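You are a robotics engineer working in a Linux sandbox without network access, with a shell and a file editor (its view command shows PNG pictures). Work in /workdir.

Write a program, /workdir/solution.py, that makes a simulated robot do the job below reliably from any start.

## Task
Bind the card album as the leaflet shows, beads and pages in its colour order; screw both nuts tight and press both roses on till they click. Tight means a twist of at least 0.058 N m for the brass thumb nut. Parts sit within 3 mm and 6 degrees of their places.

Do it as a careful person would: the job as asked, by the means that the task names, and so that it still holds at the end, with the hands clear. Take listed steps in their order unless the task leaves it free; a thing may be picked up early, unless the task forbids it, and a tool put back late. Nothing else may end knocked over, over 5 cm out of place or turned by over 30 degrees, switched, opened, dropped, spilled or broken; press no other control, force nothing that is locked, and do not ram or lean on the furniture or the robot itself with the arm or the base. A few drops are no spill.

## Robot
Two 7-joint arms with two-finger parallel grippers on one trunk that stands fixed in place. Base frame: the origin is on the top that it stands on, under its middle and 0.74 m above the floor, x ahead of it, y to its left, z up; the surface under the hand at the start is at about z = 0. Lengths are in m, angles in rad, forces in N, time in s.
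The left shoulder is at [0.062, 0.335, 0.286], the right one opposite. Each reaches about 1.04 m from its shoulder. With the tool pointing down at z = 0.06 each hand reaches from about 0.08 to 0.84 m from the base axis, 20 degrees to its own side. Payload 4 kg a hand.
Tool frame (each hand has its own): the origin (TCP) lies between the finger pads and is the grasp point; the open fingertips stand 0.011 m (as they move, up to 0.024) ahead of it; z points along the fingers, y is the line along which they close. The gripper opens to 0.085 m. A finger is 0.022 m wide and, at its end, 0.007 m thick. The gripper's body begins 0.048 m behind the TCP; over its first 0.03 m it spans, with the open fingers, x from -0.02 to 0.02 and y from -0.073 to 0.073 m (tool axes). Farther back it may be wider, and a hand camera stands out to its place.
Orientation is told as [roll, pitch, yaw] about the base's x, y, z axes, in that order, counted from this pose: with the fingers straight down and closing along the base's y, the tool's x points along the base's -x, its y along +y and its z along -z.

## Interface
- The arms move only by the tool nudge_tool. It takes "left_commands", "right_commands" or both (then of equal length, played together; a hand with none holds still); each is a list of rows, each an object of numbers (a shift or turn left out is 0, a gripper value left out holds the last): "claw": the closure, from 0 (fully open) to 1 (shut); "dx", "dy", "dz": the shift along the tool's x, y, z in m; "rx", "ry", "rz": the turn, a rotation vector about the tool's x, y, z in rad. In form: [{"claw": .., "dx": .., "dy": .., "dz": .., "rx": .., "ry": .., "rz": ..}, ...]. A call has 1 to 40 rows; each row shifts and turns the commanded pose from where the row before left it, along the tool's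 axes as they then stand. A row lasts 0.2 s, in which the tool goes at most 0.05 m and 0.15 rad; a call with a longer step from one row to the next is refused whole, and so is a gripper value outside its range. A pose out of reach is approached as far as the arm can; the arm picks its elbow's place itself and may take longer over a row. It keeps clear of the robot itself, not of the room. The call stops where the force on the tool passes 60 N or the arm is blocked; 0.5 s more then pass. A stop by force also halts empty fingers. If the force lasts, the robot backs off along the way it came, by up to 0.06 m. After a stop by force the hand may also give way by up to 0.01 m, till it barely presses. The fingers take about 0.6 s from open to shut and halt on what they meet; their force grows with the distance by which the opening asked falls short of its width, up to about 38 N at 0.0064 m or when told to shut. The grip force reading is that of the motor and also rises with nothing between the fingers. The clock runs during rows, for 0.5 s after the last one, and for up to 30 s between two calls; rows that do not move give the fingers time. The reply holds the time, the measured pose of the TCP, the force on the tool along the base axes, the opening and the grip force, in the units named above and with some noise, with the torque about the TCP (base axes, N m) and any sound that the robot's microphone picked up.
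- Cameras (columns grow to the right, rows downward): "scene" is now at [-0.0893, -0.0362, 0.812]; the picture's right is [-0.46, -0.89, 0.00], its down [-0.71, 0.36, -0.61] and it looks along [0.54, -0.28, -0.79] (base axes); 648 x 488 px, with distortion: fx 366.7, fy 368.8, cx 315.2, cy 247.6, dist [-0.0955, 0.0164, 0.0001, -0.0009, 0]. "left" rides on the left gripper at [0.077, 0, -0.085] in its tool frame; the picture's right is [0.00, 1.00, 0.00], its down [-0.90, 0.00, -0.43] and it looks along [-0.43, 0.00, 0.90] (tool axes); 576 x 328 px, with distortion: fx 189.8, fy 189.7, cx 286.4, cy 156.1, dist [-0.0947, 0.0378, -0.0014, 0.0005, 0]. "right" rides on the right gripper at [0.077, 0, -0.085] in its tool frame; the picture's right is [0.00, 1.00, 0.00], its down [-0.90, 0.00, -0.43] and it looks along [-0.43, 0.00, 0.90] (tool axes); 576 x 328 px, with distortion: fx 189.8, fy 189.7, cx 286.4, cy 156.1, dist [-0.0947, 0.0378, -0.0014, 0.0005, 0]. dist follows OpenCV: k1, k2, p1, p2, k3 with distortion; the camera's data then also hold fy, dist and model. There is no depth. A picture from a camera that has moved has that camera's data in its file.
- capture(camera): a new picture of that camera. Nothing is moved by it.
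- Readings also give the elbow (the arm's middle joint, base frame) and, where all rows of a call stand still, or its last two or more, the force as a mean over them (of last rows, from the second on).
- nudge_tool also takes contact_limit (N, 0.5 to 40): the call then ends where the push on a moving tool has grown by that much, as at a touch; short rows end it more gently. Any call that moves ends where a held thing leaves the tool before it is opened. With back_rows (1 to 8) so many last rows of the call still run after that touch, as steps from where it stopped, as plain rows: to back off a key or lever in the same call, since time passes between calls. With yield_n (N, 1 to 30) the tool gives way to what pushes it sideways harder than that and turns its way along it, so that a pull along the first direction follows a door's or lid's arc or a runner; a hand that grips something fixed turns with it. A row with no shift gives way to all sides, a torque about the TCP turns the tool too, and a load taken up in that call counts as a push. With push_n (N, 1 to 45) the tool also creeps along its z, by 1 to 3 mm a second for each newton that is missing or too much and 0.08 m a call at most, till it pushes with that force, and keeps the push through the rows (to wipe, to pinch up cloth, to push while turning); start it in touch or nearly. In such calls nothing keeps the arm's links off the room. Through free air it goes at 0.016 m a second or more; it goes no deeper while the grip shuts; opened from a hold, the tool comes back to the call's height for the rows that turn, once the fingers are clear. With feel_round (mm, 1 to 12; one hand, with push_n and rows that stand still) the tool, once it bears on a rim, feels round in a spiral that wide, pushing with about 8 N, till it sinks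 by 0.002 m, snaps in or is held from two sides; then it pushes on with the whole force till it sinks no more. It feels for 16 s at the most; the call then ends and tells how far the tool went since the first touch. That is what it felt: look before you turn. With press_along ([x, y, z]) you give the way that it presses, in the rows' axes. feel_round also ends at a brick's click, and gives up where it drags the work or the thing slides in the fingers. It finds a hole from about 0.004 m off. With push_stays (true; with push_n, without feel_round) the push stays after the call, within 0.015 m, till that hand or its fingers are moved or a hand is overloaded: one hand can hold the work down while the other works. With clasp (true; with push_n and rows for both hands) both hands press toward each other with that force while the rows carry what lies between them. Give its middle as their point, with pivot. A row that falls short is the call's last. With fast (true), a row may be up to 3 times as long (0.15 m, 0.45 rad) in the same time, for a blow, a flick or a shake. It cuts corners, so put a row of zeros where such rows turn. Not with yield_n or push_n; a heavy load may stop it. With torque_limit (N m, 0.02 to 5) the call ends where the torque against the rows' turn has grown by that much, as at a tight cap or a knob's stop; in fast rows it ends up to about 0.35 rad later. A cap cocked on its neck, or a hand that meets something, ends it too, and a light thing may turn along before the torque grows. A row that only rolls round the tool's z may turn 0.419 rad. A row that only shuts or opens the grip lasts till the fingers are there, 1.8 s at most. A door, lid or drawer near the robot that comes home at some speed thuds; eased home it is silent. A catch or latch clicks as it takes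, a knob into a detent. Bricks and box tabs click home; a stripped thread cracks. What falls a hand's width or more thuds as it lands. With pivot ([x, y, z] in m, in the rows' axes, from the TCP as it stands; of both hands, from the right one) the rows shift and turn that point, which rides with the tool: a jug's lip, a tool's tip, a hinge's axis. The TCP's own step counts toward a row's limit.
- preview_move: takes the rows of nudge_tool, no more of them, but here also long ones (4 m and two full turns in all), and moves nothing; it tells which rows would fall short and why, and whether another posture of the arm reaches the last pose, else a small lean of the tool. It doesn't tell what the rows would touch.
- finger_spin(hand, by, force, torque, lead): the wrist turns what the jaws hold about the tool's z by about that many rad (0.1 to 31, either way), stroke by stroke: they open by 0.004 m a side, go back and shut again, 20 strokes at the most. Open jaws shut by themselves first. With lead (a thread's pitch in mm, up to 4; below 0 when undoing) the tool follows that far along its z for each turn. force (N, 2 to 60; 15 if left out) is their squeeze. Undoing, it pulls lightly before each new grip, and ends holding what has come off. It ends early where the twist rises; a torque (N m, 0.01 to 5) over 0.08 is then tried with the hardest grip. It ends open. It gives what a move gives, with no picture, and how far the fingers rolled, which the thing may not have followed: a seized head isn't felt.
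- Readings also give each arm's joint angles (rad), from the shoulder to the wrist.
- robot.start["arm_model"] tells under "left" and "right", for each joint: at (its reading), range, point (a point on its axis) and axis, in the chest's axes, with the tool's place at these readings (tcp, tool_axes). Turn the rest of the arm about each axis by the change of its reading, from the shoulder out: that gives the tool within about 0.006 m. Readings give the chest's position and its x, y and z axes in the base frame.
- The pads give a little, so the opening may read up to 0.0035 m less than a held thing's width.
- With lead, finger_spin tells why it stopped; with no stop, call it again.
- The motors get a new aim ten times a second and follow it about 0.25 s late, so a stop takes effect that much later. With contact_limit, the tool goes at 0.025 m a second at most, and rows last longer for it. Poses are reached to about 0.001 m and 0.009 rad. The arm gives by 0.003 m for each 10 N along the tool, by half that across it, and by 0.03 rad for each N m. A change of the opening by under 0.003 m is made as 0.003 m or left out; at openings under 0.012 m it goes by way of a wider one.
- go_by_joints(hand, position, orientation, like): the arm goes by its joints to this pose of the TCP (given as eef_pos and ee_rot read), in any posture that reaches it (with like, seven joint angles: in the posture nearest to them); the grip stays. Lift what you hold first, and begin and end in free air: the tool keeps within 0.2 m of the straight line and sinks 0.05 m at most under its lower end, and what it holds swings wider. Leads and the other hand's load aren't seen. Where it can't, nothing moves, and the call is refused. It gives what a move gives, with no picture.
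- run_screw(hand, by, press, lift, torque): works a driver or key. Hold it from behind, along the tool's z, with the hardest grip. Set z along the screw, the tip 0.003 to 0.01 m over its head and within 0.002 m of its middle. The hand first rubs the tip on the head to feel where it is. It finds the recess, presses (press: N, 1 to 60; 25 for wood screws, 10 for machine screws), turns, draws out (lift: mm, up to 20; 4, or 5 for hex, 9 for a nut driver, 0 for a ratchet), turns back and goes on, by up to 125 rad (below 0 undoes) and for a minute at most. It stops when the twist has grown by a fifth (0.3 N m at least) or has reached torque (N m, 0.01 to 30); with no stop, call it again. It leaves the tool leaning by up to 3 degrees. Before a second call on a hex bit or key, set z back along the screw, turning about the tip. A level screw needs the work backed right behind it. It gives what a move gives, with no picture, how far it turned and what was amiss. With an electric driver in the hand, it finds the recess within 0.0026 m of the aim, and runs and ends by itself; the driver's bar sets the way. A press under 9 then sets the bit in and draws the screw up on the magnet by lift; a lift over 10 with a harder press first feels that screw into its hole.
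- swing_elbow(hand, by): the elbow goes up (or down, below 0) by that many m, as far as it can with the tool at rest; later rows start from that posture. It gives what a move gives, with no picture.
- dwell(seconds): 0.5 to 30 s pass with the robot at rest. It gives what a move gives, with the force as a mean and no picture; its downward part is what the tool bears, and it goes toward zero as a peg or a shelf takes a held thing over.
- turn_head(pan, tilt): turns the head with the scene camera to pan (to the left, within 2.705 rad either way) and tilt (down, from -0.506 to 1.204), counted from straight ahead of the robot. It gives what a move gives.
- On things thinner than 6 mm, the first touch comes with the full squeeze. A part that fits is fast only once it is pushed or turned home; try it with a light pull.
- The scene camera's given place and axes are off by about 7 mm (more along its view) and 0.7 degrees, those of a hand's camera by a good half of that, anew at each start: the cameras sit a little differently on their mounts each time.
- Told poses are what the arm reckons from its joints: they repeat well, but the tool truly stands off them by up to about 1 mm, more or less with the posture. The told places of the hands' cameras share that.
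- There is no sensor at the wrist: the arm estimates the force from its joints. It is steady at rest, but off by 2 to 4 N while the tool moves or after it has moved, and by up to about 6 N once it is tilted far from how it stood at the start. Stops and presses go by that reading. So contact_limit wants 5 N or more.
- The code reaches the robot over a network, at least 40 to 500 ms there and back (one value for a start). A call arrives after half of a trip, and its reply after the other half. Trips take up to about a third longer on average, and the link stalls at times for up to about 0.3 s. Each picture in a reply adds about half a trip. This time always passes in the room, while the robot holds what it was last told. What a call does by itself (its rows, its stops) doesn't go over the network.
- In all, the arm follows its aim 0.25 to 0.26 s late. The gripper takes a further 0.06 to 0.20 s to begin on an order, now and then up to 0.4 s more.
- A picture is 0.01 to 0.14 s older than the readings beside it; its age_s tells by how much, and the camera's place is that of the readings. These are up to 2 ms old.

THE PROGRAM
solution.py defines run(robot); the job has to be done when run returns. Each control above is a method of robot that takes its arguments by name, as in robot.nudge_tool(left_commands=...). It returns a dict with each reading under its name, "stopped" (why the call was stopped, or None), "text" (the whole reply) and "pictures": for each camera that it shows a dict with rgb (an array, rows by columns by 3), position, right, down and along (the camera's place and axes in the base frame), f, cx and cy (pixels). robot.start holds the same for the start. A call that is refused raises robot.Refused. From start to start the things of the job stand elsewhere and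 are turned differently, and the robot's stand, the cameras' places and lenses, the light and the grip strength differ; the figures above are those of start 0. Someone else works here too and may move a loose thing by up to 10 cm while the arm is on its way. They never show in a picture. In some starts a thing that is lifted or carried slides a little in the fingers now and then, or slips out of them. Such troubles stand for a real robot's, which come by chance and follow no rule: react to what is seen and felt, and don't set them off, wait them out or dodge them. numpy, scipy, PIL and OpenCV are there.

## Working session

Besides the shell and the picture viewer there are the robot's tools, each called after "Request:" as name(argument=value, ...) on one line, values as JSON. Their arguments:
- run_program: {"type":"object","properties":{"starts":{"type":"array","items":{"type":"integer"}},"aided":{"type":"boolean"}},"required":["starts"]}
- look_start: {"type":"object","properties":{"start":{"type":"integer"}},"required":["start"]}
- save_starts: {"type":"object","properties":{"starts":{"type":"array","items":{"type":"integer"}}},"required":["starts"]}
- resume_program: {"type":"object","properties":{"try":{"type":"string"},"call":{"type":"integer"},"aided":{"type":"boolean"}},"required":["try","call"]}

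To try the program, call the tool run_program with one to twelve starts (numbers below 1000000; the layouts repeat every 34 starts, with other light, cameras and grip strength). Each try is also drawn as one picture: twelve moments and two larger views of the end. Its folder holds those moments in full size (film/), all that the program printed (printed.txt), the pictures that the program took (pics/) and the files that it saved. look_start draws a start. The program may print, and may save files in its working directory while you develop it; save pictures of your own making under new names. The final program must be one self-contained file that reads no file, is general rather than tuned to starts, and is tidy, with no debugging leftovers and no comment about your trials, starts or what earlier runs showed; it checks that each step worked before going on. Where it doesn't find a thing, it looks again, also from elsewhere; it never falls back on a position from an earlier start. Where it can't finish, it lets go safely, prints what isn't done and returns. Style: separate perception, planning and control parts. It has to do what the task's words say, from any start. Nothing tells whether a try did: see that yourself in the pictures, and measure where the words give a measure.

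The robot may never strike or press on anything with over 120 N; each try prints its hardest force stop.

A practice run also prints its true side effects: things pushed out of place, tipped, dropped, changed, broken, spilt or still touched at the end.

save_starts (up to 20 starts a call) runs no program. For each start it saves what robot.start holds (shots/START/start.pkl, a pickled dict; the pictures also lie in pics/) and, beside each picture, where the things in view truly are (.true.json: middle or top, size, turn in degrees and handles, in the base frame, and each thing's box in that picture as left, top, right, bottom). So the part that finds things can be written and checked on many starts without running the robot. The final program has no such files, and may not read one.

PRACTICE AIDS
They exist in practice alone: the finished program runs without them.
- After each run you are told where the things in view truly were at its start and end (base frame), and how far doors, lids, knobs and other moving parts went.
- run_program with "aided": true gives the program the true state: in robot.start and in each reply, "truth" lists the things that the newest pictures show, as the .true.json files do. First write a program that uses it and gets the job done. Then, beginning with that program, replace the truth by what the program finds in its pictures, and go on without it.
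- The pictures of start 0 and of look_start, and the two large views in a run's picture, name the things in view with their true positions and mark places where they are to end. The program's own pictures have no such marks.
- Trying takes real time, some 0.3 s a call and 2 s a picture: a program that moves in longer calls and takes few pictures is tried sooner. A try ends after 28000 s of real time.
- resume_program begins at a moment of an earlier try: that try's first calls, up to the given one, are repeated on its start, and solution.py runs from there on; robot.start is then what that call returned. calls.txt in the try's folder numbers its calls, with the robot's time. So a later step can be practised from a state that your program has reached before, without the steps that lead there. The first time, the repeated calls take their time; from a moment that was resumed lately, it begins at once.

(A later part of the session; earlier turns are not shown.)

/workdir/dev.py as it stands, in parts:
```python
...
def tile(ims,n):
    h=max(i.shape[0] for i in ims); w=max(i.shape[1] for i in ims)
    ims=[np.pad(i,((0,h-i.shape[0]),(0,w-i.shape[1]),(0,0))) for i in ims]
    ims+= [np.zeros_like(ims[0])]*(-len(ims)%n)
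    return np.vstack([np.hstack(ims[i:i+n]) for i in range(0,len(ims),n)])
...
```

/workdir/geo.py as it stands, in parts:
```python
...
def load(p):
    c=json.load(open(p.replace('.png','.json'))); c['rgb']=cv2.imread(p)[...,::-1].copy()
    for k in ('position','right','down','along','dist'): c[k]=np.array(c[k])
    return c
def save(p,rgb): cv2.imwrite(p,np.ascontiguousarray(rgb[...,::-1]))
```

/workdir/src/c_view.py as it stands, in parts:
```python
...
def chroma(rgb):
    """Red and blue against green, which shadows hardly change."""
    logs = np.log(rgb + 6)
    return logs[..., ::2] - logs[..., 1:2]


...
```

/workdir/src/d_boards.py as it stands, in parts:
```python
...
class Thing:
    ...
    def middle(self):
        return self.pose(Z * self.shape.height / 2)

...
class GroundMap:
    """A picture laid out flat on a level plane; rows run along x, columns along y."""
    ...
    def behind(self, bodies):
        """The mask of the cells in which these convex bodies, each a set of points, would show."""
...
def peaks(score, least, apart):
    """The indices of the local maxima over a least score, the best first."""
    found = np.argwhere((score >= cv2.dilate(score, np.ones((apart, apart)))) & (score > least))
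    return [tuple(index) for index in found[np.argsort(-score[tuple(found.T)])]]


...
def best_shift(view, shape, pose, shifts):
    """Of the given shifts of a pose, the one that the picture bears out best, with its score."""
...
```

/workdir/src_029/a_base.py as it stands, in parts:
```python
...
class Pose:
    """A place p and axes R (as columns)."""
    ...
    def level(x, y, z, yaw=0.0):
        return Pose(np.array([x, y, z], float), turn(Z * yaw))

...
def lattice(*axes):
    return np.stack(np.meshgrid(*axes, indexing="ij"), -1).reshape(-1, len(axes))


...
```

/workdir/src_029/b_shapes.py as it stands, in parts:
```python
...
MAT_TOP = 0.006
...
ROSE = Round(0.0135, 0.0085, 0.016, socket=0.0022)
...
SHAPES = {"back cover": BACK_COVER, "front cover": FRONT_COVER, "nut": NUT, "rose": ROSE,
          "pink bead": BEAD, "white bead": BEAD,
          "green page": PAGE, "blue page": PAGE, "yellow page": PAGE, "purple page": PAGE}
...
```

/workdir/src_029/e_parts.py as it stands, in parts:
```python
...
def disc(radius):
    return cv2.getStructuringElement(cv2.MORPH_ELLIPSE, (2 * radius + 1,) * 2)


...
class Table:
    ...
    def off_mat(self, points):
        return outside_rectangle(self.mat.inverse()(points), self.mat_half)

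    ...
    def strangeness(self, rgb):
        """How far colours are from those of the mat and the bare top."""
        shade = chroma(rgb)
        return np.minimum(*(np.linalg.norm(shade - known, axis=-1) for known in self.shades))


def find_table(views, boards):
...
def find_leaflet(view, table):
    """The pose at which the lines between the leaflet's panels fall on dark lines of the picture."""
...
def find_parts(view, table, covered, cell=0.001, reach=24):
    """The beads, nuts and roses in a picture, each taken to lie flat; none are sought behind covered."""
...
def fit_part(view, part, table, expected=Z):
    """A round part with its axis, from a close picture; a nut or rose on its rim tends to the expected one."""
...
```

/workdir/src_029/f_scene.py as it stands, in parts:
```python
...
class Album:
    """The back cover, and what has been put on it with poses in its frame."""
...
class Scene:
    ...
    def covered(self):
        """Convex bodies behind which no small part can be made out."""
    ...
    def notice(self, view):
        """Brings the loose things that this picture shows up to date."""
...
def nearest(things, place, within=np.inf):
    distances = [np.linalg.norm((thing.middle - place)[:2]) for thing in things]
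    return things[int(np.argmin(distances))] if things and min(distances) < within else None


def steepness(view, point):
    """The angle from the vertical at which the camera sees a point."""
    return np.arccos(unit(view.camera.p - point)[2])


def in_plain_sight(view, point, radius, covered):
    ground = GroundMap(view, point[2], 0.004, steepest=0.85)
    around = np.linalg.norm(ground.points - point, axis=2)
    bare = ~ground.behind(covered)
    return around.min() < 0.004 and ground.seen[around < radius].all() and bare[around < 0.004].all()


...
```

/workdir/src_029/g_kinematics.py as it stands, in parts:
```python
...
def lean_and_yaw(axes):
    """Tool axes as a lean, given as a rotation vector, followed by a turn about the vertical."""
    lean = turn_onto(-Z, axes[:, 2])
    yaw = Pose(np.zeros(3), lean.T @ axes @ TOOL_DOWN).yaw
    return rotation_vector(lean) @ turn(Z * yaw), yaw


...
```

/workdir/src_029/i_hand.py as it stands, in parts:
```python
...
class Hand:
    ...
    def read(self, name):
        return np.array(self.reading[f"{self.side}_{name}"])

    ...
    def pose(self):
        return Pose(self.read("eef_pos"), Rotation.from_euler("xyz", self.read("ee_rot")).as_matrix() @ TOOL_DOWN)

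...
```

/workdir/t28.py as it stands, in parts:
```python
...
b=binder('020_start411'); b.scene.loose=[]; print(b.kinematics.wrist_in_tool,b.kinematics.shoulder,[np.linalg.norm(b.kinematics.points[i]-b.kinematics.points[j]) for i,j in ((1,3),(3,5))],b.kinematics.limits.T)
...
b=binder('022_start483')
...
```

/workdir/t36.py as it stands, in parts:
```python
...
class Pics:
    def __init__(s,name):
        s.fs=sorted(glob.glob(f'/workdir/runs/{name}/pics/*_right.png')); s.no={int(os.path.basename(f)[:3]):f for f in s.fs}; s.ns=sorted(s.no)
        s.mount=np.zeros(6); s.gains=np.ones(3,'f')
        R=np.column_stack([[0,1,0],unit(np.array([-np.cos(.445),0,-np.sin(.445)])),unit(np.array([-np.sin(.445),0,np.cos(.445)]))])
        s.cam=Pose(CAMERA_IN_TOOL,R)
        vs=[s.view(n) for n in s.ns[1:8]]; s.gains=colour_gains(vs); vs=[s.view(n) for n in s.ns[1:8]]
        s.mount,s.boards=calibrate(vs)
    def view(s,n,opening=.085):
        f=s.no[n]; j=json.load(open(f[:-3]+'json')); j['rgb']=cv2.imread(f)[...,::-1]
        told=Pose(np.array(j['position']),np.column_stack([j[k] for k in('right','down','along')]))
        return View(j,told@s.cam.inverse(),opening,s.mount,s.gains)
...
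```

```bash
cd /workdir; cat dev.py footer.py; cat > t43.py <<'E'
from t36 import *
import sys
pre=sys.argv[1]; ims=[]
for d in sorted(glob.glob(f'runs/{pre}_start*')):
    im=cv2.imread(d+'/film.png')[618:982,760:1160].copy(); cv2.putText(im,d[-3:],(5,25),0,.8,(0,0,255),2); ims.append(im)
    pos=[]
    for f in sorted(glob.glob(d+'/pics/*_right.png')):
        j=json.load(open(f[:-3]+'json')); pos.append((int(os.path.basename(f)[:3]),np.array(j['position'])))
    # a search shows as a picture from near the first survey pose
    s=[n for n,p in pos[8:] if abs(p[2]-0.285)<.004 and p[0]<0.21]
    calls=open(d+'/calls.txt').read().strip().split('\n')
    print(d,len(pos),'pics; searches at',s,'|',calls[-1][:60],'|',open(d+'/printed.txt').read().strip()[:90])
cv2.imwrite('o.png',np.vstack([np.hstack(ims[i:i+4]) for i in range(0,len(ims),4)]))
E
python t43.py 029
```

```text
import glob,pickle,time,json,sys,os
for _f in sorted(glob.glob('/workdir/src/[a-z]_*.py')): exec(compile(open(_f).read(),_f,'exec'))
def note(*w): pass
np.set_printoptions(precision=4,suppress=True,linewidth=190)
def oldview(l,m=np.zeros(6)):
    p,r=l; return View(p,Pose(np.array(r['right_eef_pos']),Rotation.from_euler('xyz',r['right_ee_rot']).as_matrix()@TOOL_DOWN),r['right_gripper_width'],m,np.ones(3,'f'))
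def oldlog(run):
    L=pickle.load(open(f'/workdir/runs/{run}/log.pkl','rb')); return L
def save(p,rgb): cv2.imwrite(p,np.ascontiguousarray(np.clip(rgb,0,255).astype('u1')[...,::-1]))
def tile(ims,n):
    h=max(i.shape[0] for i in ims); w=max(i.shape[1] for i in ims)
    ims=[np.pad(i,((0,h-i.shape[0]),(0,w-i.shape[1]),(0,0))) for i in ims]
    ims+= [np.zeros_like(ims[0])]*(-len(ims)%n)
    return np.vstack([np.hstack(ims[i:i+n]) for i in range(0,len(ims),n)])
def overlay(v,items,k=2,crop=None):
    im=cv2.resize(np.clip(v.rgb,0,255).astype('u1'),None,fx=k,fy=k,interpolation=cv2.INTER_CUBIC)
    for sh,po in items:
        for u in v.outline(sh,po)[1]: cv2.circle(im,tuple(np.round((u+.5)*k-.5).astype(int).tolist()),max(0,k//4),(0,255,255),-1)
    if crop is not None:
        u,r=crop; u=((u+.5)*k).astype(int)+r*k; im=np.pad(im,((r*k,r*k),(r*k,r*k),(0,0))); u=np.clip(u,r*k,np.array(im.shape[1::-1])-r*k); im=im[u[1]-r*k:u[1]+r*k,u[0]-r*k:u[0]+r*k]
    return im
_s=open('/workdir/footer.py').read(); exec(_s[_s.index('def _enc'):_s.index('_STATES = {}')].replace('_enc','enc').replace('_dec','dec'))
class Run:
    def __init__(s,name):
        s.dir=sorted(glob.glob(f'/workdir/runs/{name}'))[-1]; s.d=pickle.load(open(s.dir+'/dev.pkl','rb')); s.mount=s.d['mount']; s.gains=s.d.get('gains',np.ones(3,'f')); s.log=s.d['log']; s.n=len(s.d['views'])
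    def view(s,i,mount=None):
        w=s.d['views'][i]; R=w['told'][1]
        return View(dict(rgb=cv2.imdecode(w['png'],1),f=w['focal'][0],fy=w['focal'][1],cx=w['middle'][0],cy=w['middle'][1],dist=w['dist'],position=w['told'][0],right=R[:,0],down=R[:,1],along=R[:,2]),Pose(*w['tool']),w['opening'],s.mount if mount is None else mount,s.gains)
    def state(s,c=None):
        k=sorted(s.d['states']); k=k[0] if c is None else [x for x in k if x<=c][-1]
        return {a:dec(b) for a,b in s.d['states'][k].items()}

def dataset():
    D=pickle.load(open('/workdir/data.pkl','rb'))
    for n,d in D.items():
        r=Run(n); r.mount=d['mount']; r.gains=colour_gains([r.view(i) for i in range(7)]); yield n,d,r

class FakeRobot:
    def __init__(s,reading): s.start=reading
def binder(name,c=None):
    r=Run(name); st=r.state(max(r.d['states']) if c is None else c); reading=[l[3] for l in r.log if l[0]<=st['call'] and 'right_eef_pos' in l[3]][-1]
    b=object.__new__(Binder); b.hand=Hand(FakeRobot(reading),'right'); b.hand.mount=st['mount']; b.hand.gains=st['gains']; b.hand.command=st['command']; b.kinematics=st['kin']; b.scene=st['scene']; b.planner=Planner(b.kinematics,b.scene); b.held=st['held']; b.steps=st['steps']; b.run=r; b.random=np.random.default_rng()
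    return b


# ---- development harness
import pickle, time, traceback, base64, zlib
np.set_printoptions(precision=2, suppress=True, linewidth=200)
_LOG = []; _F = []; _N = [0]; _T = [0.0]; _VIEWS = []
def _fmt(w):
    if isinstance(w, (float, np.floating)): return '%.3f' % w
    if isinstance(w, np.ndarray) and np.abs(w).max() < 1 and len(w) == 3 and np.abs(w*1000-np.round(w*1000)).max() >= 0: return np.array2string(w, precision=4)
    return str(w)
def note(*words):
    _F[0].write('c%d p%d t%.0f ' % (_N[0], len(_VIEWS) - 1, _T[0]) + ' '.join(map(_fmt, words)) + '\n'); _F[0].flush()
class _Spy:
    def __init__(s, r): s.r = r; s.start = r.start; s.Refused = r.Refused
    def __getattr__(s, name):
        def f(**k):
            if _T[0] > LIMIT[0] + LIMIT[1]: raise RuntimeError('dev time limit')
            r = getattr(s.r, name)(**k); _N[0] += 1; _T[0] = r.get('t', _T[0])
            _LOG.append((_N[0], name, {a: (len(b) if 'commands' in a else b) for a, b in k.items()}, {a: b for a, b in r.items() if a not in ('pictures', 'arm_model')}))
            if r.get('stopped'): note('  stop:', name, r['stopped'][:70], r['right_eef_pos'], r['right_wrist_force'])
            return r
        return f
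_look = Hand.look
def _spylook(self):
    v = _look(self)
    _VIEWS.append(dict(png=cv2.imencode('.png', np.round(v.rgb/self.gains).astype('u1'))[1], focal=v.focal, middle=v.middle, dist=v.distortion, told=(v.told.p, v.told.R), tool=(v.tool.p, v.tool.R), opening=self.opening, call=_N[0]))
    return v
Hand.look = _spylook
def _enc(o):
    if isinstance(o, (Pose, Thing, Album, Table, Scene, Kinematics)): return ('@', type(o).__name__, {k: _enc(v) for k, v in o.__dict__.items()})
    if isinstance(o, list): return [_enc(x) for x in o]
    return o
def _dec(o):
    if isinstance(o, tuple) and len(o) == 3 and isinstance(o[0], str) and o[0] == '@':
        x = object.__new__(globals()[o[1]]); x.__dict__.update({k: _dec(v) for k, v in o[2].items()}); return x
    if isinstance(o, list): return [_dec(x) for x in o]
    return o
_STATES = {}
def _snap(b):
    _STATES[_N[0]] = dict(scene=_enc(b.scene), kin=_enc(b.kinematics), mount=b.hand.mount, gains=b.hand.gains, steps=list(b.steps or []), held=_enc(b.held), command=_enc(b.hand.command), call=_N[0], pics=len(_VIEWS))
_add = Binder.add
def _spyadd(self, *a):
    LIMIT[0] = _T[0]; _snap(self); note('=====', *a); _dump(self); return _add(self, *a)
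Binder.add = _spyadd
def _dump(b): pickle.dump(dict(log=_LOG, views=_VIEWS, states=_STATES, mount=b.hand.mount, gains=b.hand.gains), open('dev.pkl', 'wb'))
_run = run; _BS = []
_init = Handler.__init__
def _spyinit(self, robot): _BS.append(self); _init(self, robot)
Handler.__init__ = _spyinit
def run(robot):
    _F.append(open('notes.txt', 'w')); t = time.process_time(); robot = _Spy(robot); LIMIT[0] = _T[0] = robot.start['t']
    try:
        if RESUME:
            st = pickle.loads(zlib.decompress(base64.b64decode(RESUME))); b = object.__new__(Binder); _BS.append(b); _N[0] = st['call']
            b.robot = robot; b.random = np.random.default_rng(); b.hand = Hand(robot, 'right'); b.hand.mount = st['mount']; b.hand.gains = st['gains']; b.hand.command = _dec(st['command']); b.kinematics = _dec(st['kin']); b.scene = _dec(st['scene'])
            b.planner = Planner(b.kinematics, b.scene); b.held = _dec(st['held']); b.steps = st['steps']
            (EXPERIMENT or Binder.work)(b)
        elif EXPERIMENT: EXPERIMENT(Binder(robot))
        else: _run(robot)
    except Exception:
        note(traceback.format_exc()); print(traceback.format_exc()[-80:])
    note('end; cpu', time.process_time() - t); _snap(_BS[0]); _dump(_BS[0])
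LIMIT = [0, 170]; RESUME = None; EXPERIMENT = None
runs/029_start680 127 pics; searches at [] | 568 1313.9 s nudge_tool | The album is bound: both nuts came tight and both roses clicked.
runs/029_start681 125 pics; searches at [] | 566 1410.5 s nudge_tool | The album is bound: both nuts came tight and both roses clicked.
runs/029_start686 125 pics; searches at [] | 557 1177.2 s nudge_tool | The album is bound: both nuts came tight and both roses clicked.
runs/029_start688 151 pics; searches at [489] | 672 1610.2 s nudge_tool | The album is bound: both nuts came tight and both roses clicked.
runs/029_start689 124 pics; searches at [] | 550 1138.8 s nudge_tool | The album is bound: both nuts came tight and both roses clicked.
runs/029_start690 78 pics; searches at [181, 199, 218, 233, 248, 259] | 231 439.8 s nudge_tool | Not finished, as no blue page could be taken. Not done: blue page, pink bead, pink bead, y
runs/029_start696 151 pics; searches at [609, 626, 642] | 628 1362.7 s nudge_tool | The album is bound: both nuts came tight and both roses clicked.
runs/029_start697 153 pics; searches at [111, 127, 612, 635] | 613 1371.0 s nudge_tool | The album is bound: both nuts came tight and both roses clicked.
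runs/029_start702 128 pics; searches at [] | 626 1645.6 s nudge_tool | The album is bound: both nuts came tight and both roses clicked.
runs/029_start703 154 pics; searches at [239, 516, 545] | 609 1255.2 s nudge_tool | The album is bound: both nuts came tight and both roses clicked.
runs/029_start709 124 pics; searches at [] | 556 1193.8 s nudge_tool | The album is bound: both nuts came tight and both roses clicked.
runs/029_start711 141 pics; searches at [] | 668 1561.6 s nudge_tool | The album is bound: both nuts came tight and both roses clicked.
```

View /workdir/o.png

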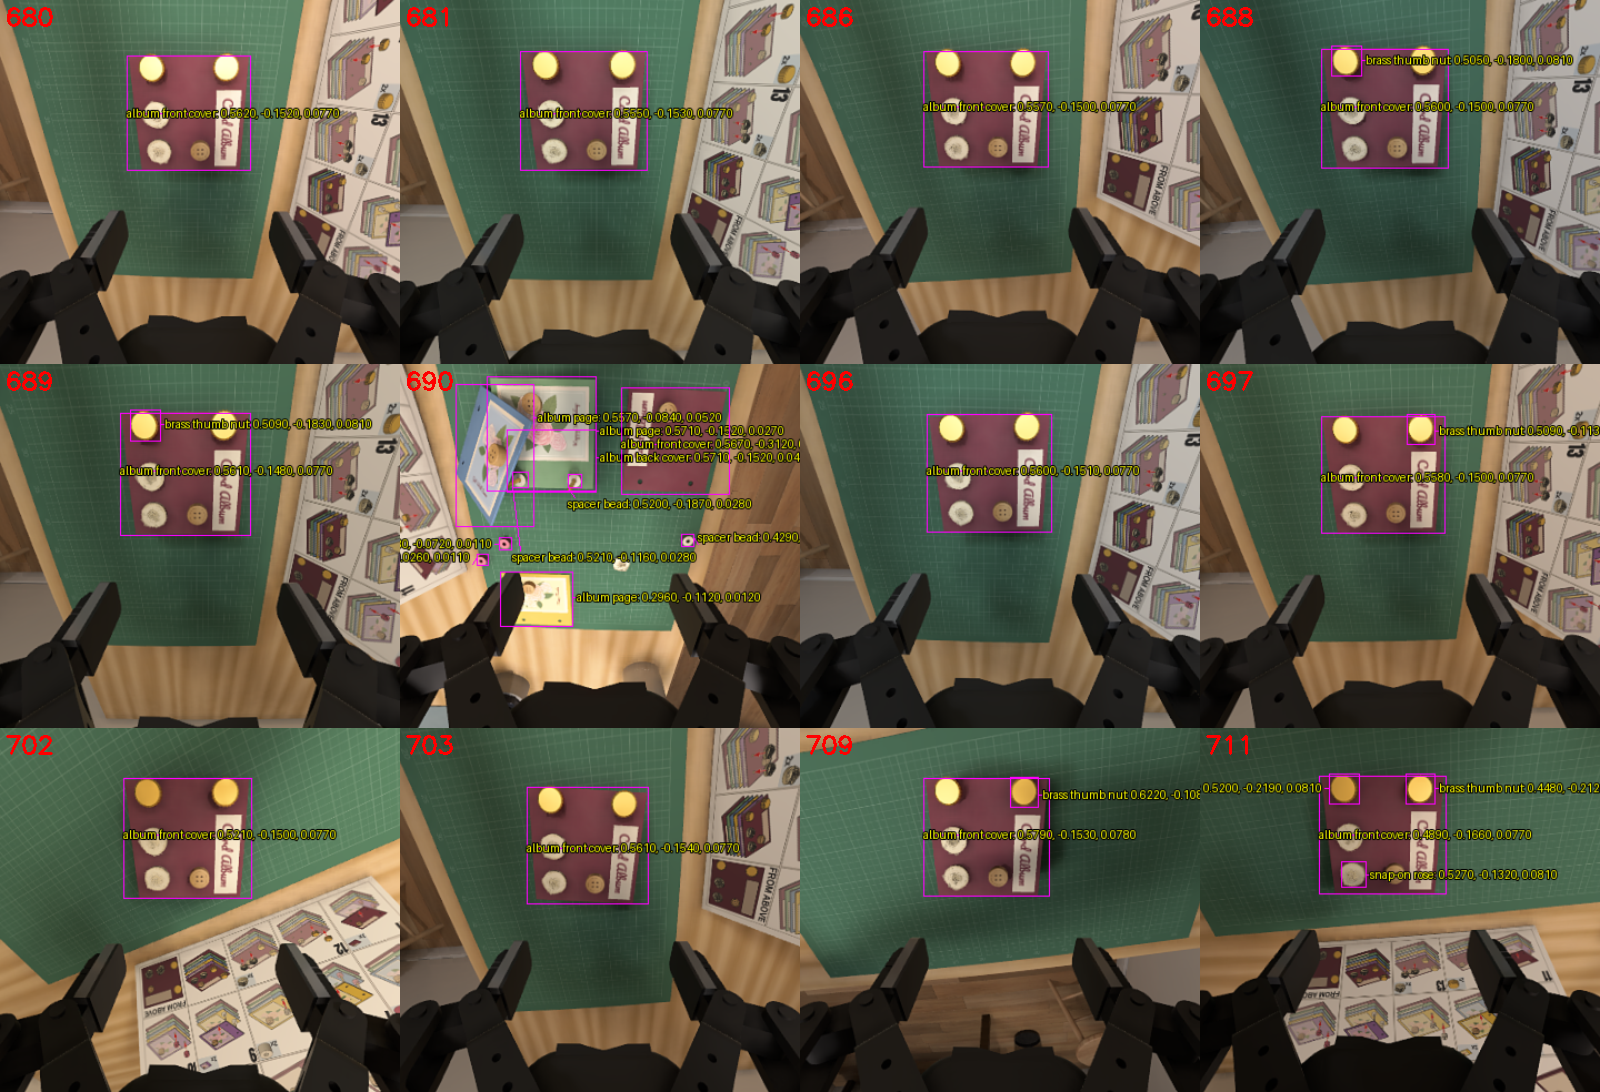

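```bash
cd /workdir; cat > t44.py <<'E'
from t36 import *
import sys
ims=[]
for a in sys.argv[1:]:
    d,n0=a.split(':'); n0=int(n0)
    fs=sorted(glob.glob(f'runs/{d}/pics/*_right.png')); ns=[int(os.path.basename(f)[:3]) for f in fs]; k=ns.index(n0)
    for f,n in list(zip(fs,ns))[k-4:k]:
        im=cv2.imread(f)[:,88:488].copy(); j=json.load(open(f[:-3]+'json')); cv2.putText(im,'%s %d %s'%(d[-3:],n,(np.array(j['position'])*1e3).round().astype(int)),(5,320),0,.5,(0,255,255),1); ims.append(im)
cv2.imwrite('o.png',tile(ims,4))
E
python t44.py 029_start688:489 029_start696:609 029_start697:111 029_start697:612; cp o.png o1.png; python t44.py 029_start703:239 029_start703:516 029_start703:545 029_start697:635
```

```text
(no output)
```

View /workdir/o1.png

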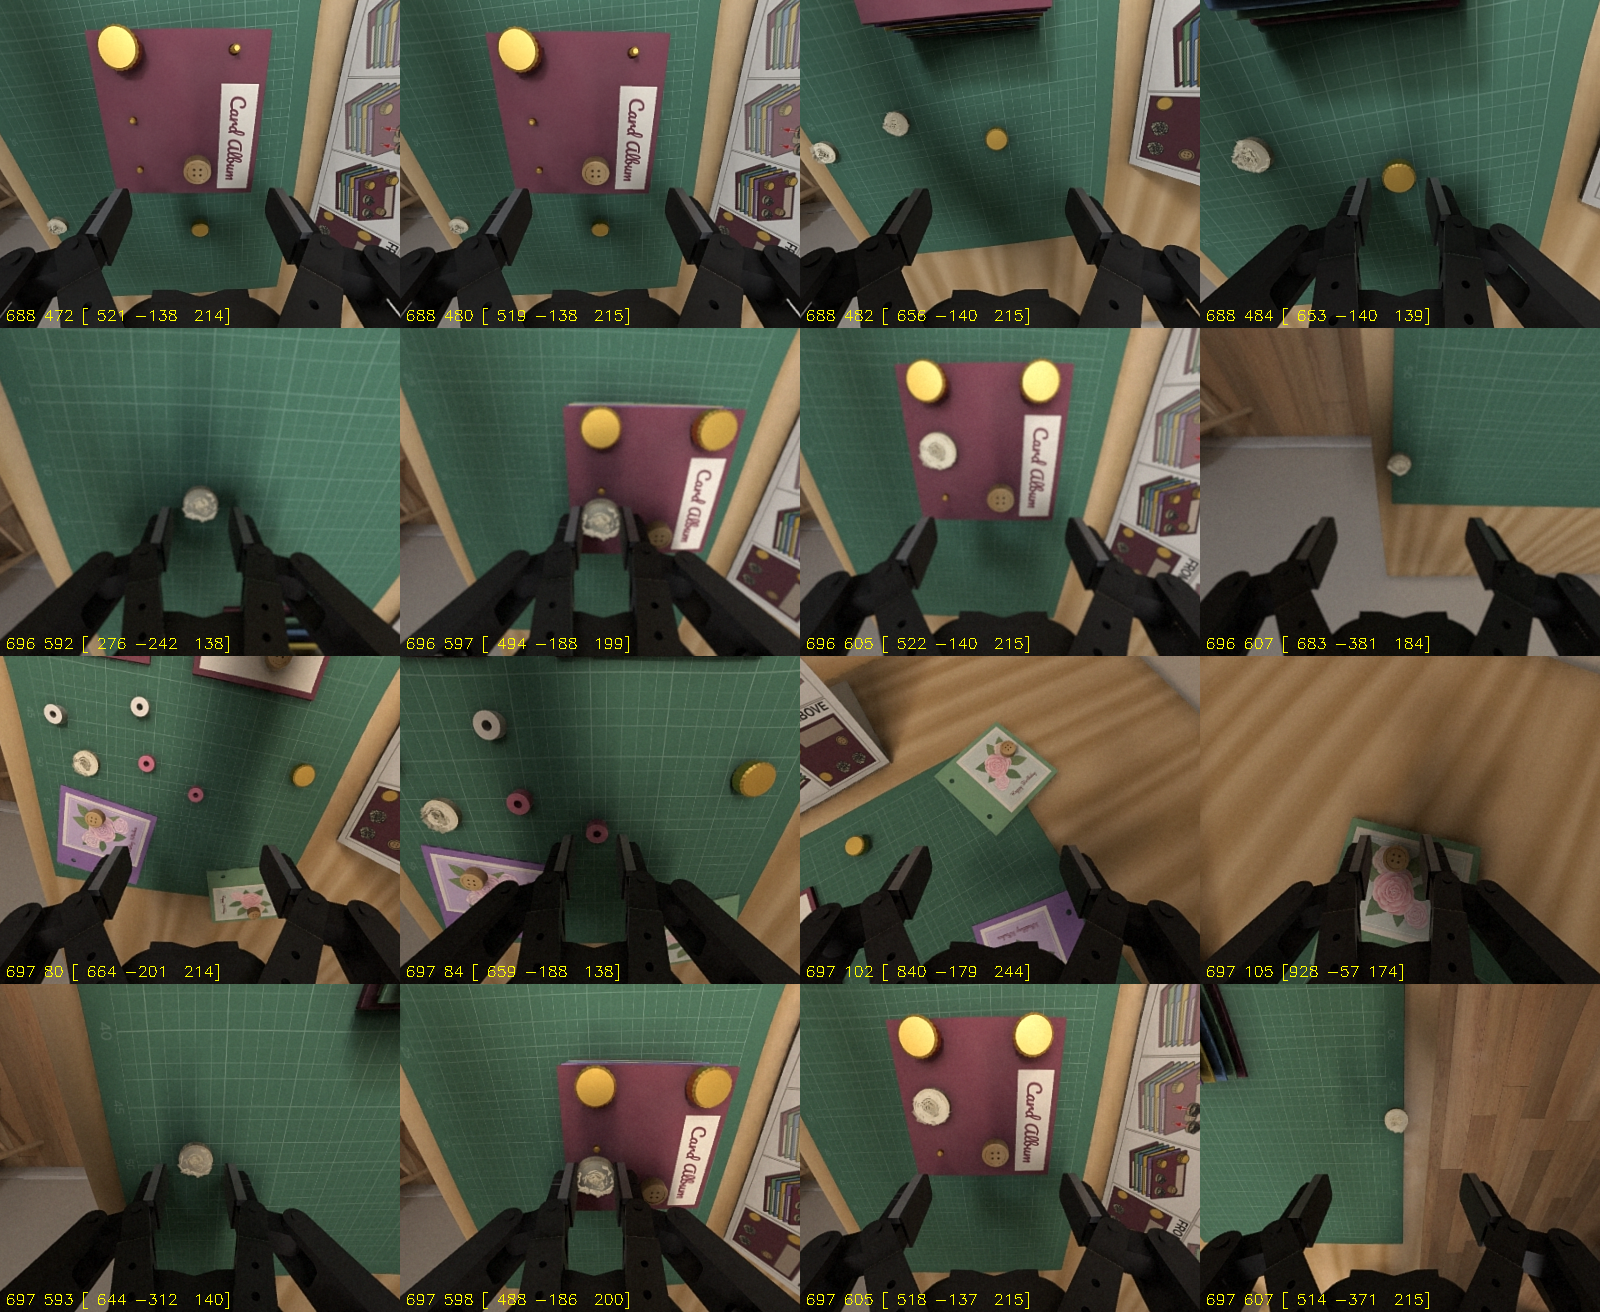

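View /workdir/o.png

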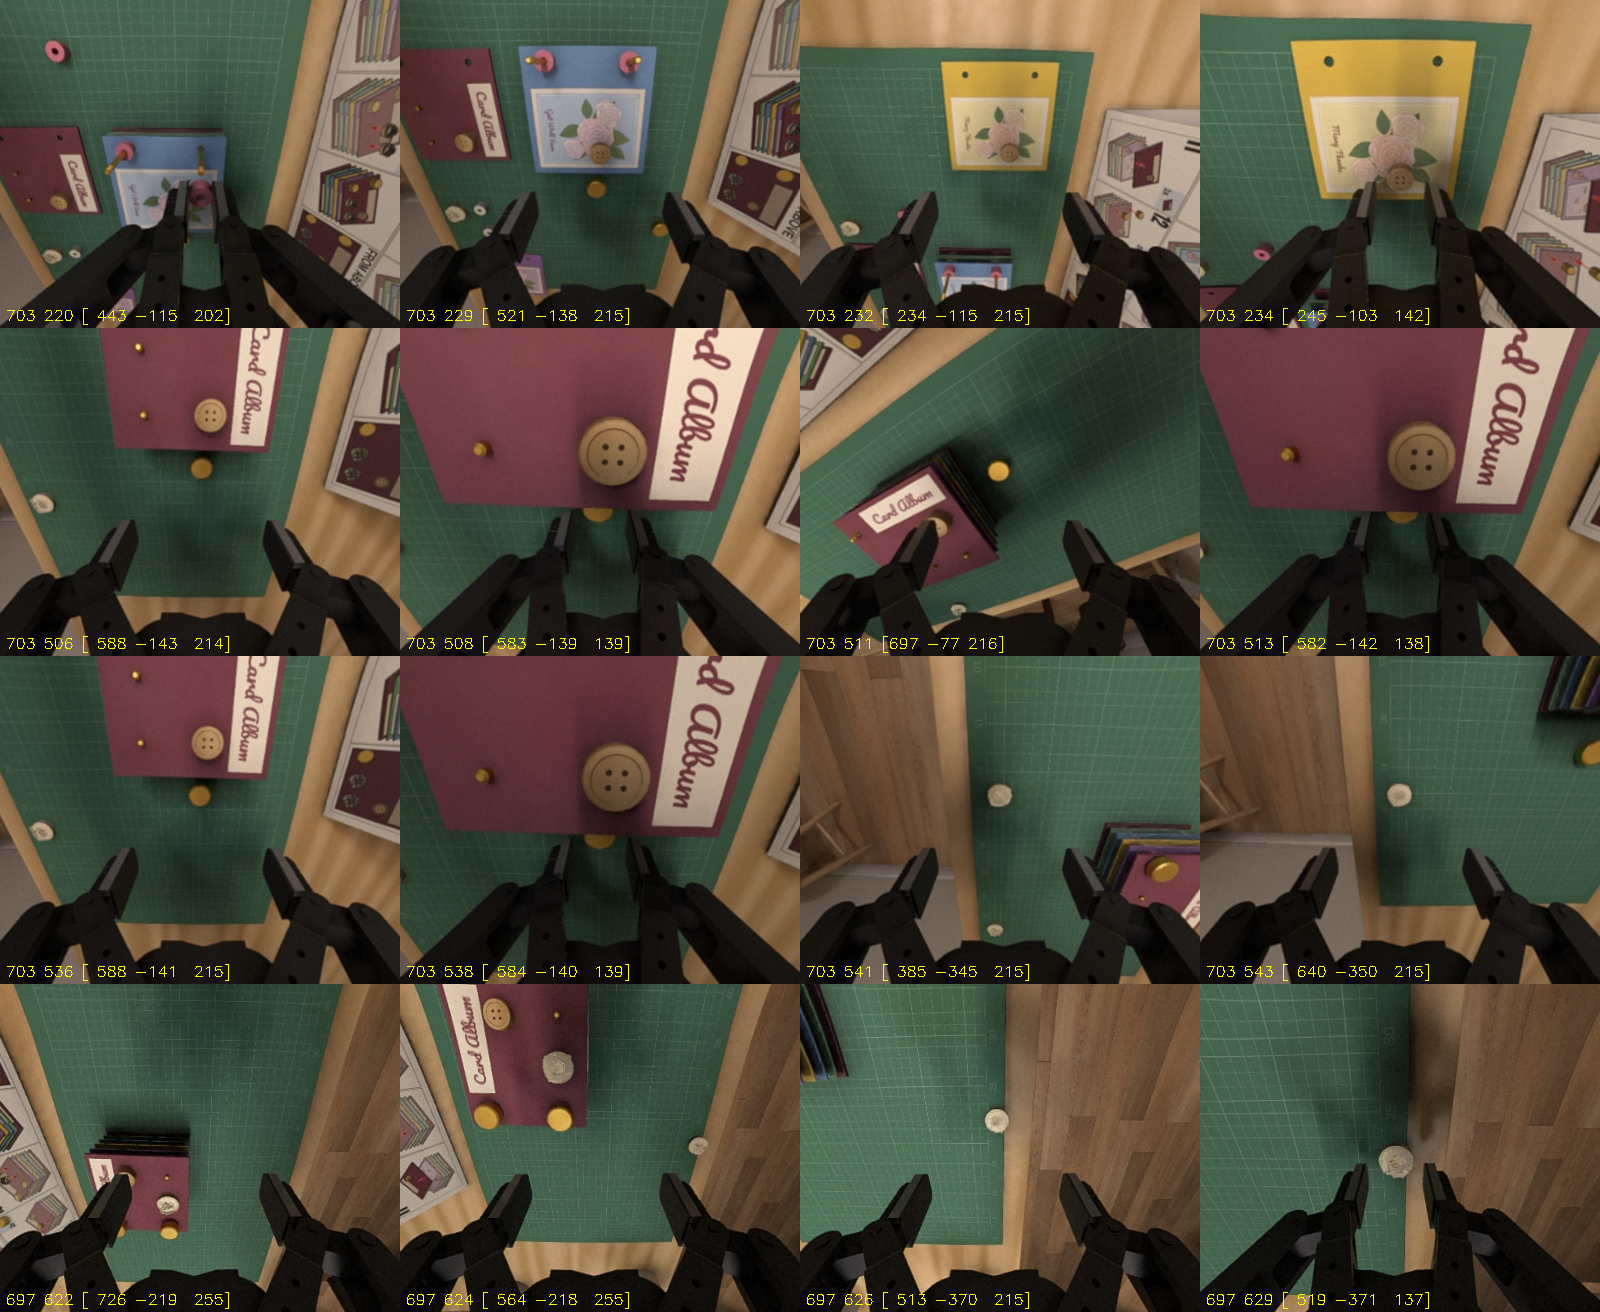

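```bash
cd /workdir; cat > t45.py <<'E'
from t36 import *
for name,ns in (('029_start696',(607,624,626,640,642)),('029_start697',(607,609,610,626,629,631,633))):
    p=Pics(name); vs=[p.view(n) for n in p.ns[1:8]]; table=find_table(vs,p.boards)
    print(name,'edge',table.right_edge,table.mat.p,table.mat_half,table.shades); 
    k=p.ns.index(ns[0])
    for n in p.ns[k:]:
        v=p.view(n); cov=[lattice([0, 1.2], [-1, table.right_edge + 0.002], [0.0])]
        found=[t for t in find_parts(v,table,cov) if t.middle[1]<-.28]
        out=[]
        for t in found:
            f=fit_part(v,Thing('rose',t.pose),table); out.append((t.kind,(t.middle*1e3).round(),'fit',(f.middle*1e3).round(),round(np.degrees(f.pose.tilt)),round(table.off_mat(f.middle)*1e3,1)))
        print(n,(v.tool.p*1e3).round(),np.degrees(lean_and_yaw(v.tool.R)[1]).round(),out)
    print(open(f'runs/{name}/calls.txt').read().strip().split('\n')[-3:])
E
python t45.py; python t44.py 029_start696:626 029_start696:642
```

```text
029_start696 edge -0.41520980763435367 [ 0.5606 -0.2034  0.    ] [0.3502 0.1798] (array([-0.347 , -0.2166], dtype=float32), array([ 0.2105, -0.3154]))
607 [ 784. -381.  130.] 0.0 []
609 [ 255. -239.  200.] 0.0 []
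611 [ 415. -249.  170.] 0.0 []
613 [ 575. -248.  170.] 0.0 []
615 [ 554. -218.  150.] -90.0 []
617 [ 795. -248.  170.] -179.0 [('rose', array([ 823., -380.,   14.]), 'fit', array([ 823., -381.,   14.]), 0, np.float64(-9.6))]
619 [ 664. -249.  170.] -179.0 []
621 [ 504. -249.  169.] -179.0 []
624 [ 784. -380.  130.] -0.0 []
626 [ 262. -174.  199.] 0.0 []
628 [ 423. -183.  169.] 0.0 []
630 [ 583. -183.  169.] 0.0 []
632 [ 563. -153.  150.] -90.0 []
634 [ 803. -181.  169.] -179.0 [('rose', array([ 823., -381.,   14.]), 'fit', array([ 824., -381.,   14.]), 0, np.float64(-9.7))]
636 [ 673. -182.  170.] -179.0 []
638 [ 513. -183.  170.] -179.0 []
640 [ 785. -381.  130.] 0.0 []
642 [ 262. -229.  199.] 0.0 []
644 [ 422. -237.  169.] 0.0 []
646 [ 583. -238.  169.] 0.0 []
648 [ 562. -208.  149.] -90.0 []
650 [ 803. -237.  170.] -179.0 [('rose', array([ 823., -381.,   14.]), 'fit', array([ 824., -382.,   14.]), 0, np.float64(-9.4))]
652 [ 672. -238.  170.] -179.0 []
654 [ 512. -238.  170.] -179.0 []
660 [ 784. -382.  130.] -0.0 [('rose', array([ 823., -382.,   14.]), 'fit', array([ 822., -383.,   14.]), 0, np.float64(-8.0))]
663 [ 822. -382.   55.] -130.0 [('rose', array([ 823., -381.,   14.]), 'fit', array([ 824., -382.,   14.]), 0, np.float64(-9.0)), ('white bead', array([ 800., -363.,   11.]), 'fit', array([ 800., -368.,   19.]), 89, np.float64(-22.7)), ('white bead', array([ 847., -399.,    5.]), 'fit', array([ 844., -403.,   14.]), 85, np.float64(11.5))]
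672 [ 740. -352.  130.] 0.0 [('rose', array([ 733., -352.,   14.]), 'fit', array([ 732., -352.,   14.]), 0, np.float64(-36.1))]
674 [ 733. -353.   54.] -0.0 [('rose', array([ 734., -352.,   14.]), 'fit', array([ 732., -352.,   14.]), 0, np.float64(-36.4)), ('white bead', array([ 754., -383.,   11.]), 'fit', array([ 748., -385.,   20.]), 88, np.float64(-4.0))]
679 [ 612. -189.  114.] -0.0 []
686 [ 599. -142.  129.] -0.0 []
['626 1360.9 s nudge_tool', '627 1361.1 s capture', '628 1362.7 s nudge_tool']
029_start697 edge -0.4140000081062317 [ 0.559  -0.2005  0.    ] [0.3495 0.1795] (array([-0.3416, -0.2209], dtype=float32), array([ 0.2268, -0.3518]))
607 [ 437. -371.  130.] 180.0 []
612 [ 239. -210.  199.] -0.0 []
614 [ 399. -220.  170.] -0.0 [('rose', array([ 441., -370.,   14.]), 'fit', array([ 440., -370.,   14.]), 0, np.float64(-9.7))]
616 [ 559. -221.  170.] -0.0 [('rose', array([ 441., -370.,   14.]), 'fit', array([ 442., -370.,   14.]), 0, np.float64(-9.6))]
618 [ 538. -190.  150.] -90.0 [('rose', array([ 441., -369.,   14.]), 'fit', array([ 441., -372.,   14.]), 0, np.float64(-8.0))]
620 [ 779. -220.  170.] -179.0 []
622 [ 649. -220.  170.] -179.0 []
624 [ 488. -220.  170.] -179.0 [('rose', array([ 441., -370.,   14.]), 'fit', array([ 441., -372.,   14.]), 0, np.float64(-7.9))]
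626 [ 436. -370.  130.] -180.0 [('rose', array([ 442., -373.,   14.]), 'fit', array([ 442., -372.,   14.]), 0, np.float64(-8.4))]
629 [ 442. -371.   52.] -180.0 [('rose', array([ 442., -374.,   14.]), 'fit', array([ 441., -372.,   14.]), 0, np.float64(-8.2))]
635 [ 256. -203.  200.] -0.0 [('rose', array([ 495., -311.,   14.]), 'fit', array([ 494., -311.,   14.]), 0, np.float64(-69.1))]
637 [ 416. -213.  170.] -0.0 []
639 [ 576. -213.  170.] -0.0 [('rose', array([ 496., -311.,   14.]), 'fit', array([ 496., -311.,   14.]), 0, np.float64(-69.5))]
641 [ 555. -184.  149.] -90.0 [('rose', array([ 496., -311.,   14.]), 'fit', array([ 496., -312.,   14.]), 0, np.float64(-68.5))]
643 [ 796. -213.  170.] -179.0 []
645 [ 666. -212.  170.] -179.0 []
647 [ 506. -213.  170.] -179.0 [('rose', array([ 496., -312.,   14.]), 'fit', array([ 497., -311.,   14.]), 0, np.float64(-69.0))]
649 [ 521. -129.  130.] 150.0 [('rose', array([ 496., -313.,   14.]), 'fit', array([ 495., -312.,   14.]), 0, np.float64(-67.6))]
651 [ 594. -139.  130.] -1.0 [('rose', array([ 496., -311.,   14.]), 'fit', array([ 496., -311.,   14.]), 0, np.float64(-69.4))]
655 [ 501. -312.  130.] 0.0 [('rose', array([ 496., -311.,   14.]), 'fit', array([ 495., -311.,   14.]), 0, np.float64(-68.8))]
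657 [ 495. -311.   54.] 0.0 [('rose', array([ 496., -311.,   14.]), 'fit', array([ 496., -311.,   14.]), 0, np.float64(-68.8)), ('white bead', array([ 529., -340.,   11.]), 'fit', array([ 520., -344.,   20.]), 89, np.float64(-36.4))]
662 [ 607. -188.  114.] -2.0 []
671 [ 594. -139.  130.] -2.0 []
['611 1369.0 s nudge_tool', '612 1369.2 s capture', '613 1371.0 s nudge_tool']
```

```bash
cd /workdir; cat > t46.py <<'E'
from t36 import *
ims=[]
for name,ns,at in (('029_start696',(607,624,640,660),(.823,-.381,.012)),('029_start697',(607,626),(.441,-.371,.012))):
    p=Pics(name); vs=[p.view(n) for n in p.ns[1:8]]; table=find_table(vs,p.boards); at=np.array(at)
    for n in ns:
        view=p.view(n); covered=[lattice([0, 1.2], [-1, table.right_edge + 0.002], [0.0])]; cell=.001; reach=24
        ground = GroundMap(view, 0.012, cell, steepest=0.95)
        bare = ground.seen & ~ground.behind(covered)
        strange = (table.strangeness(ground.rgb) > 0.15) & bare & (ground.rgb.max(2) > 25)
        solid = cv2.morphologyEx(binary_fill_holes(strange).astype(np.uint8), cv2.MORPH_OPEN, disc(3))
        depth = cv2.GaussianBlur(cv2.distanceTransform(solid, cv2.DIST_L2, 5), (0, 0), 1) * cell
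        patches = cv2.connectedComponents(solid)[1]
        for index in peaks(depth, 0.0035, 15):
            if np.linalg.norm(ground.points[index]-at)>.03: continue
            window = tuple(slice(max(0, i - reach), i + reach + 1) for i in index)
            points, colours = ground.points[window], ground.rgb[window]
            radius = depth[index] + cell
            beyond = np.linalg.norm(points - ground.points[index], axis=2) - radius
            patch = (beyond < 0.005) & (patches[window] == patches[index])
            area, own = patch.sum() * cell**2, colours[patch & strange[window]]
            whole = ground.seen[window][beyond < 0.002].all() and 0 < min(index)
            around = chroma(colours[(np.abs(beyond - 0.007) < 0.002) & ground.seen[window]])
            print(name,n,ground.points[index],radius,area,whole,np.median(chroma(own),0),np.mean(np.linalg.norm(around - np.median(chroma(own), 0), axis=1) < 0.07))
        i,j=np.unravel_index(np.linalg.norm(ground.points-at,axis=2).argmin(),ground.seen.shape); w=np.s_[max(0,i-45):i+45,max(0,j-45):j+45]
        ims+=[cv2.resize(np.hstack([ground.rgb[w],np.dstack([strange[w]*255.,solid[w]*255.,bare[w]*120.])]),None,fx=4,fy=4,interpolation=0)]
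save('o.png',tile(ims,2))
E
python t46.py
```

```text
029_start696 607 [ 0.8386 -0.381   0.012 ] 0.004848546 0.000158 True [ 0.0448 -0.1947] 0.3
029_start696 624 [ 0.8378 -0.381   0.012 ] 0.004612522 0.000153 True [ 0.0433 -0.1934] 0.29333333333333333
029_start696 640 [ 0.8357 -0.386   0.012 ] 0.005334117 0.000154 True [ 0.0646 -0.1942] 0.3860759493670886
029_start696 640 [ 0.8257 -0.372   0.012 ] 0.004987909 0.000122 True [ 0.0735 -0.2065] 0.46710526315789475
029_start696 660 [ 0.8227 -0.381   0.012 ] 0.014284512 0.0008309999999999999 True [ 0.0792 -0.1997] 0.0019083969465648854
029_start697 607 [ 0.4407 -0.384   0.012 ] 0.017540546 0.001482 True [ 0.1295 -0.1763] 0.562992125984252
029_start697 607 [ 0.4187 -0.39    0.012 ] 0.012112909 0.000731 True [ 0.1501 -0.1893] 0.6270833333333333
029_start697 626 [ 0.4413 -0.371   0.012 ] 0.014467308 0.0007909999999999999 True [ 0.0723 -0.1627] 0.020370370370370372
```

View /workdir/o.png

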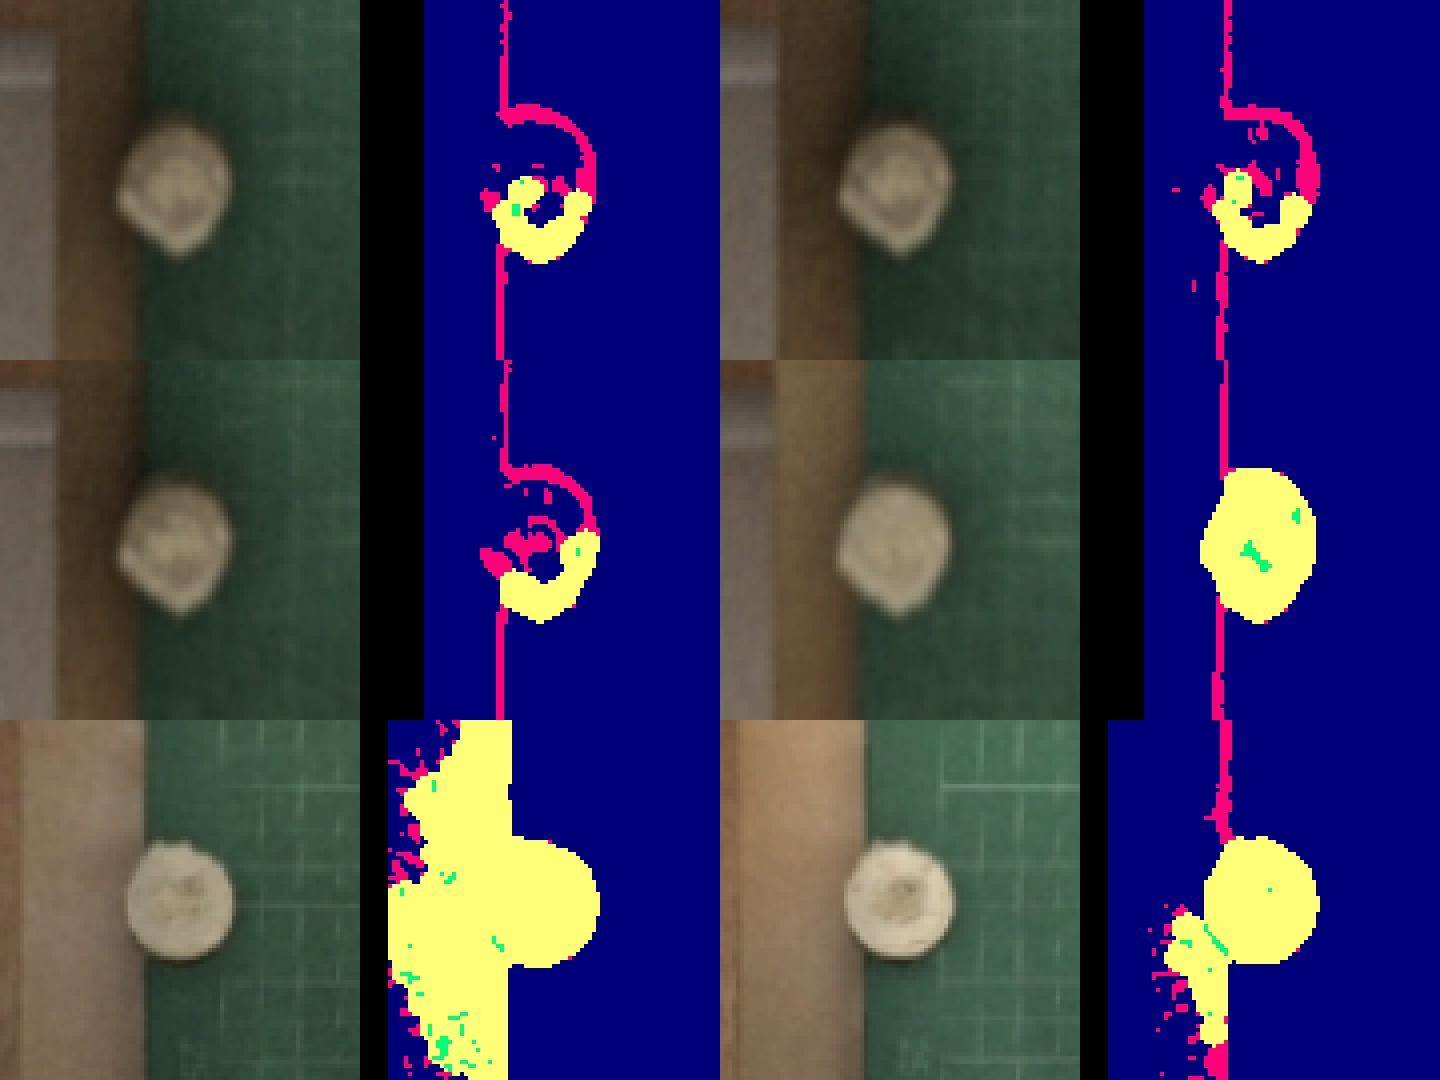

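```bash
cd /workdir; nproc; cat > t47.py <<'E'
from t36 import *
from multiprocessing import Pool
def job(name):
    p=Pics(name); vs=[p.view(n) for n in p.ns[1:8]]; table=find_table(vs,p.boards)
    back=next(b for b in p.boards if b.kind=='back cover'); loose=[b for b in p.boards if b is not back]
    leaf,_=find_leaflet(p.view(p.ns[8]),table)
    sc=Scene(table,leaf,Album(Pose.level(*back.pose.p[:2],MAT_TOP,back.pose.yaw)),loose)
    for v in vs: sc.notice(v)
    parts=[t for t in sc.loose if isinstance(t.shape,Round)]; cov=sc.covered(); rng=np.random.default_rng(0)
    shifts=lattice(*[np.linspace(-0.0045, 0.0045, 9)] * 2, [0.0]); pos=[]; neg=[]
    for v in vs:
        for t in parts:
            if in_plain_sight(v,t.middle,.02,cov): pos.append((t.kind,best_shift(v,t.shape,t.pose,shifts)[0],steepness(v,t.middle)))
        for _ in range(60):
            q=np.r_[v.camera.p[:2]+rng.uniform(-.25,.25,2),0.012]
            if rng.random()<.5: q[1]=table.mat.p[1]+rng.choice([-1,1])*table.mat_half[1]+rng.uniform(-.02,.02)
            if nearest(parts,q,.035) or not in_plain_sight(v,q,.02,cov): continue
            for k in ('rose','nut','pink bead'): neg.append((k,best_shift(v,SHAPES[k],Pose.level(*q[:2],table.ground(q)),shifts)[0],steepness(v,q)))
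    return pos,neg
if __name__=='__main__':
    names=[os.path.basename(d) for d in sorted(glob.glob('runs/02[89]_start*'))]
    R=Pool(4).map(job,names)
    for k in ('rose','nut','pink bead','white bead'):
        a=np.array([x[1] for r in R for x in r[0] if x[0]==k]); b=np.array([x[1] for r in R for x in r[1] if x[0]==k] or [0])
        print(k,len(a),np.percentile(a,[1,5,25,50]),'| empty',len(b),np.percentile(b,[50,90,99,100]))
    shifts=lattice(*[np.linspace(-0.0045, 0.0045, 9)] * 2, [0.0])
    for name,ns,at in (('029_start696',(607,624,640,660),(.823,-.381)),('029_start697',(607,626),(.441,-.371))):
        p=Pics(name); print(name,[round(float(best_shift(p.view(n),ROSE,Pose.level(*at,MAT_TOP),shifts)[0]),2) for n in ns])
E
time OMP_NUM_THREADS=1 timeout 500 python t47.py
```

```text
2
rose 107 [0.6394 0.7447 0.8511 0.8993] | empty 2583 [0.1659 0.2855 0.3584 0.4202]
nut 117 [0.4967 0.6575 0.774  0.8463] | empty 2583 [0.1733 0.282  0.3598 0.4637]
pink bead 382 [0.3817 0.5969 0.8006 0.8487] | empty 2583 [0.1676 0.2247 0.2829 0.3449]
white bead 238 [0.507  0.7257 0.8071 0.8402] | empty 1 [0. 0. 0. 0.]
029_start696 [0.79, 0.77, 0.8, 0.85]
029_start697 [0.93, 0.95]
real	2m7.922s
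user	3m52.915s
sys	0m9.184s
```

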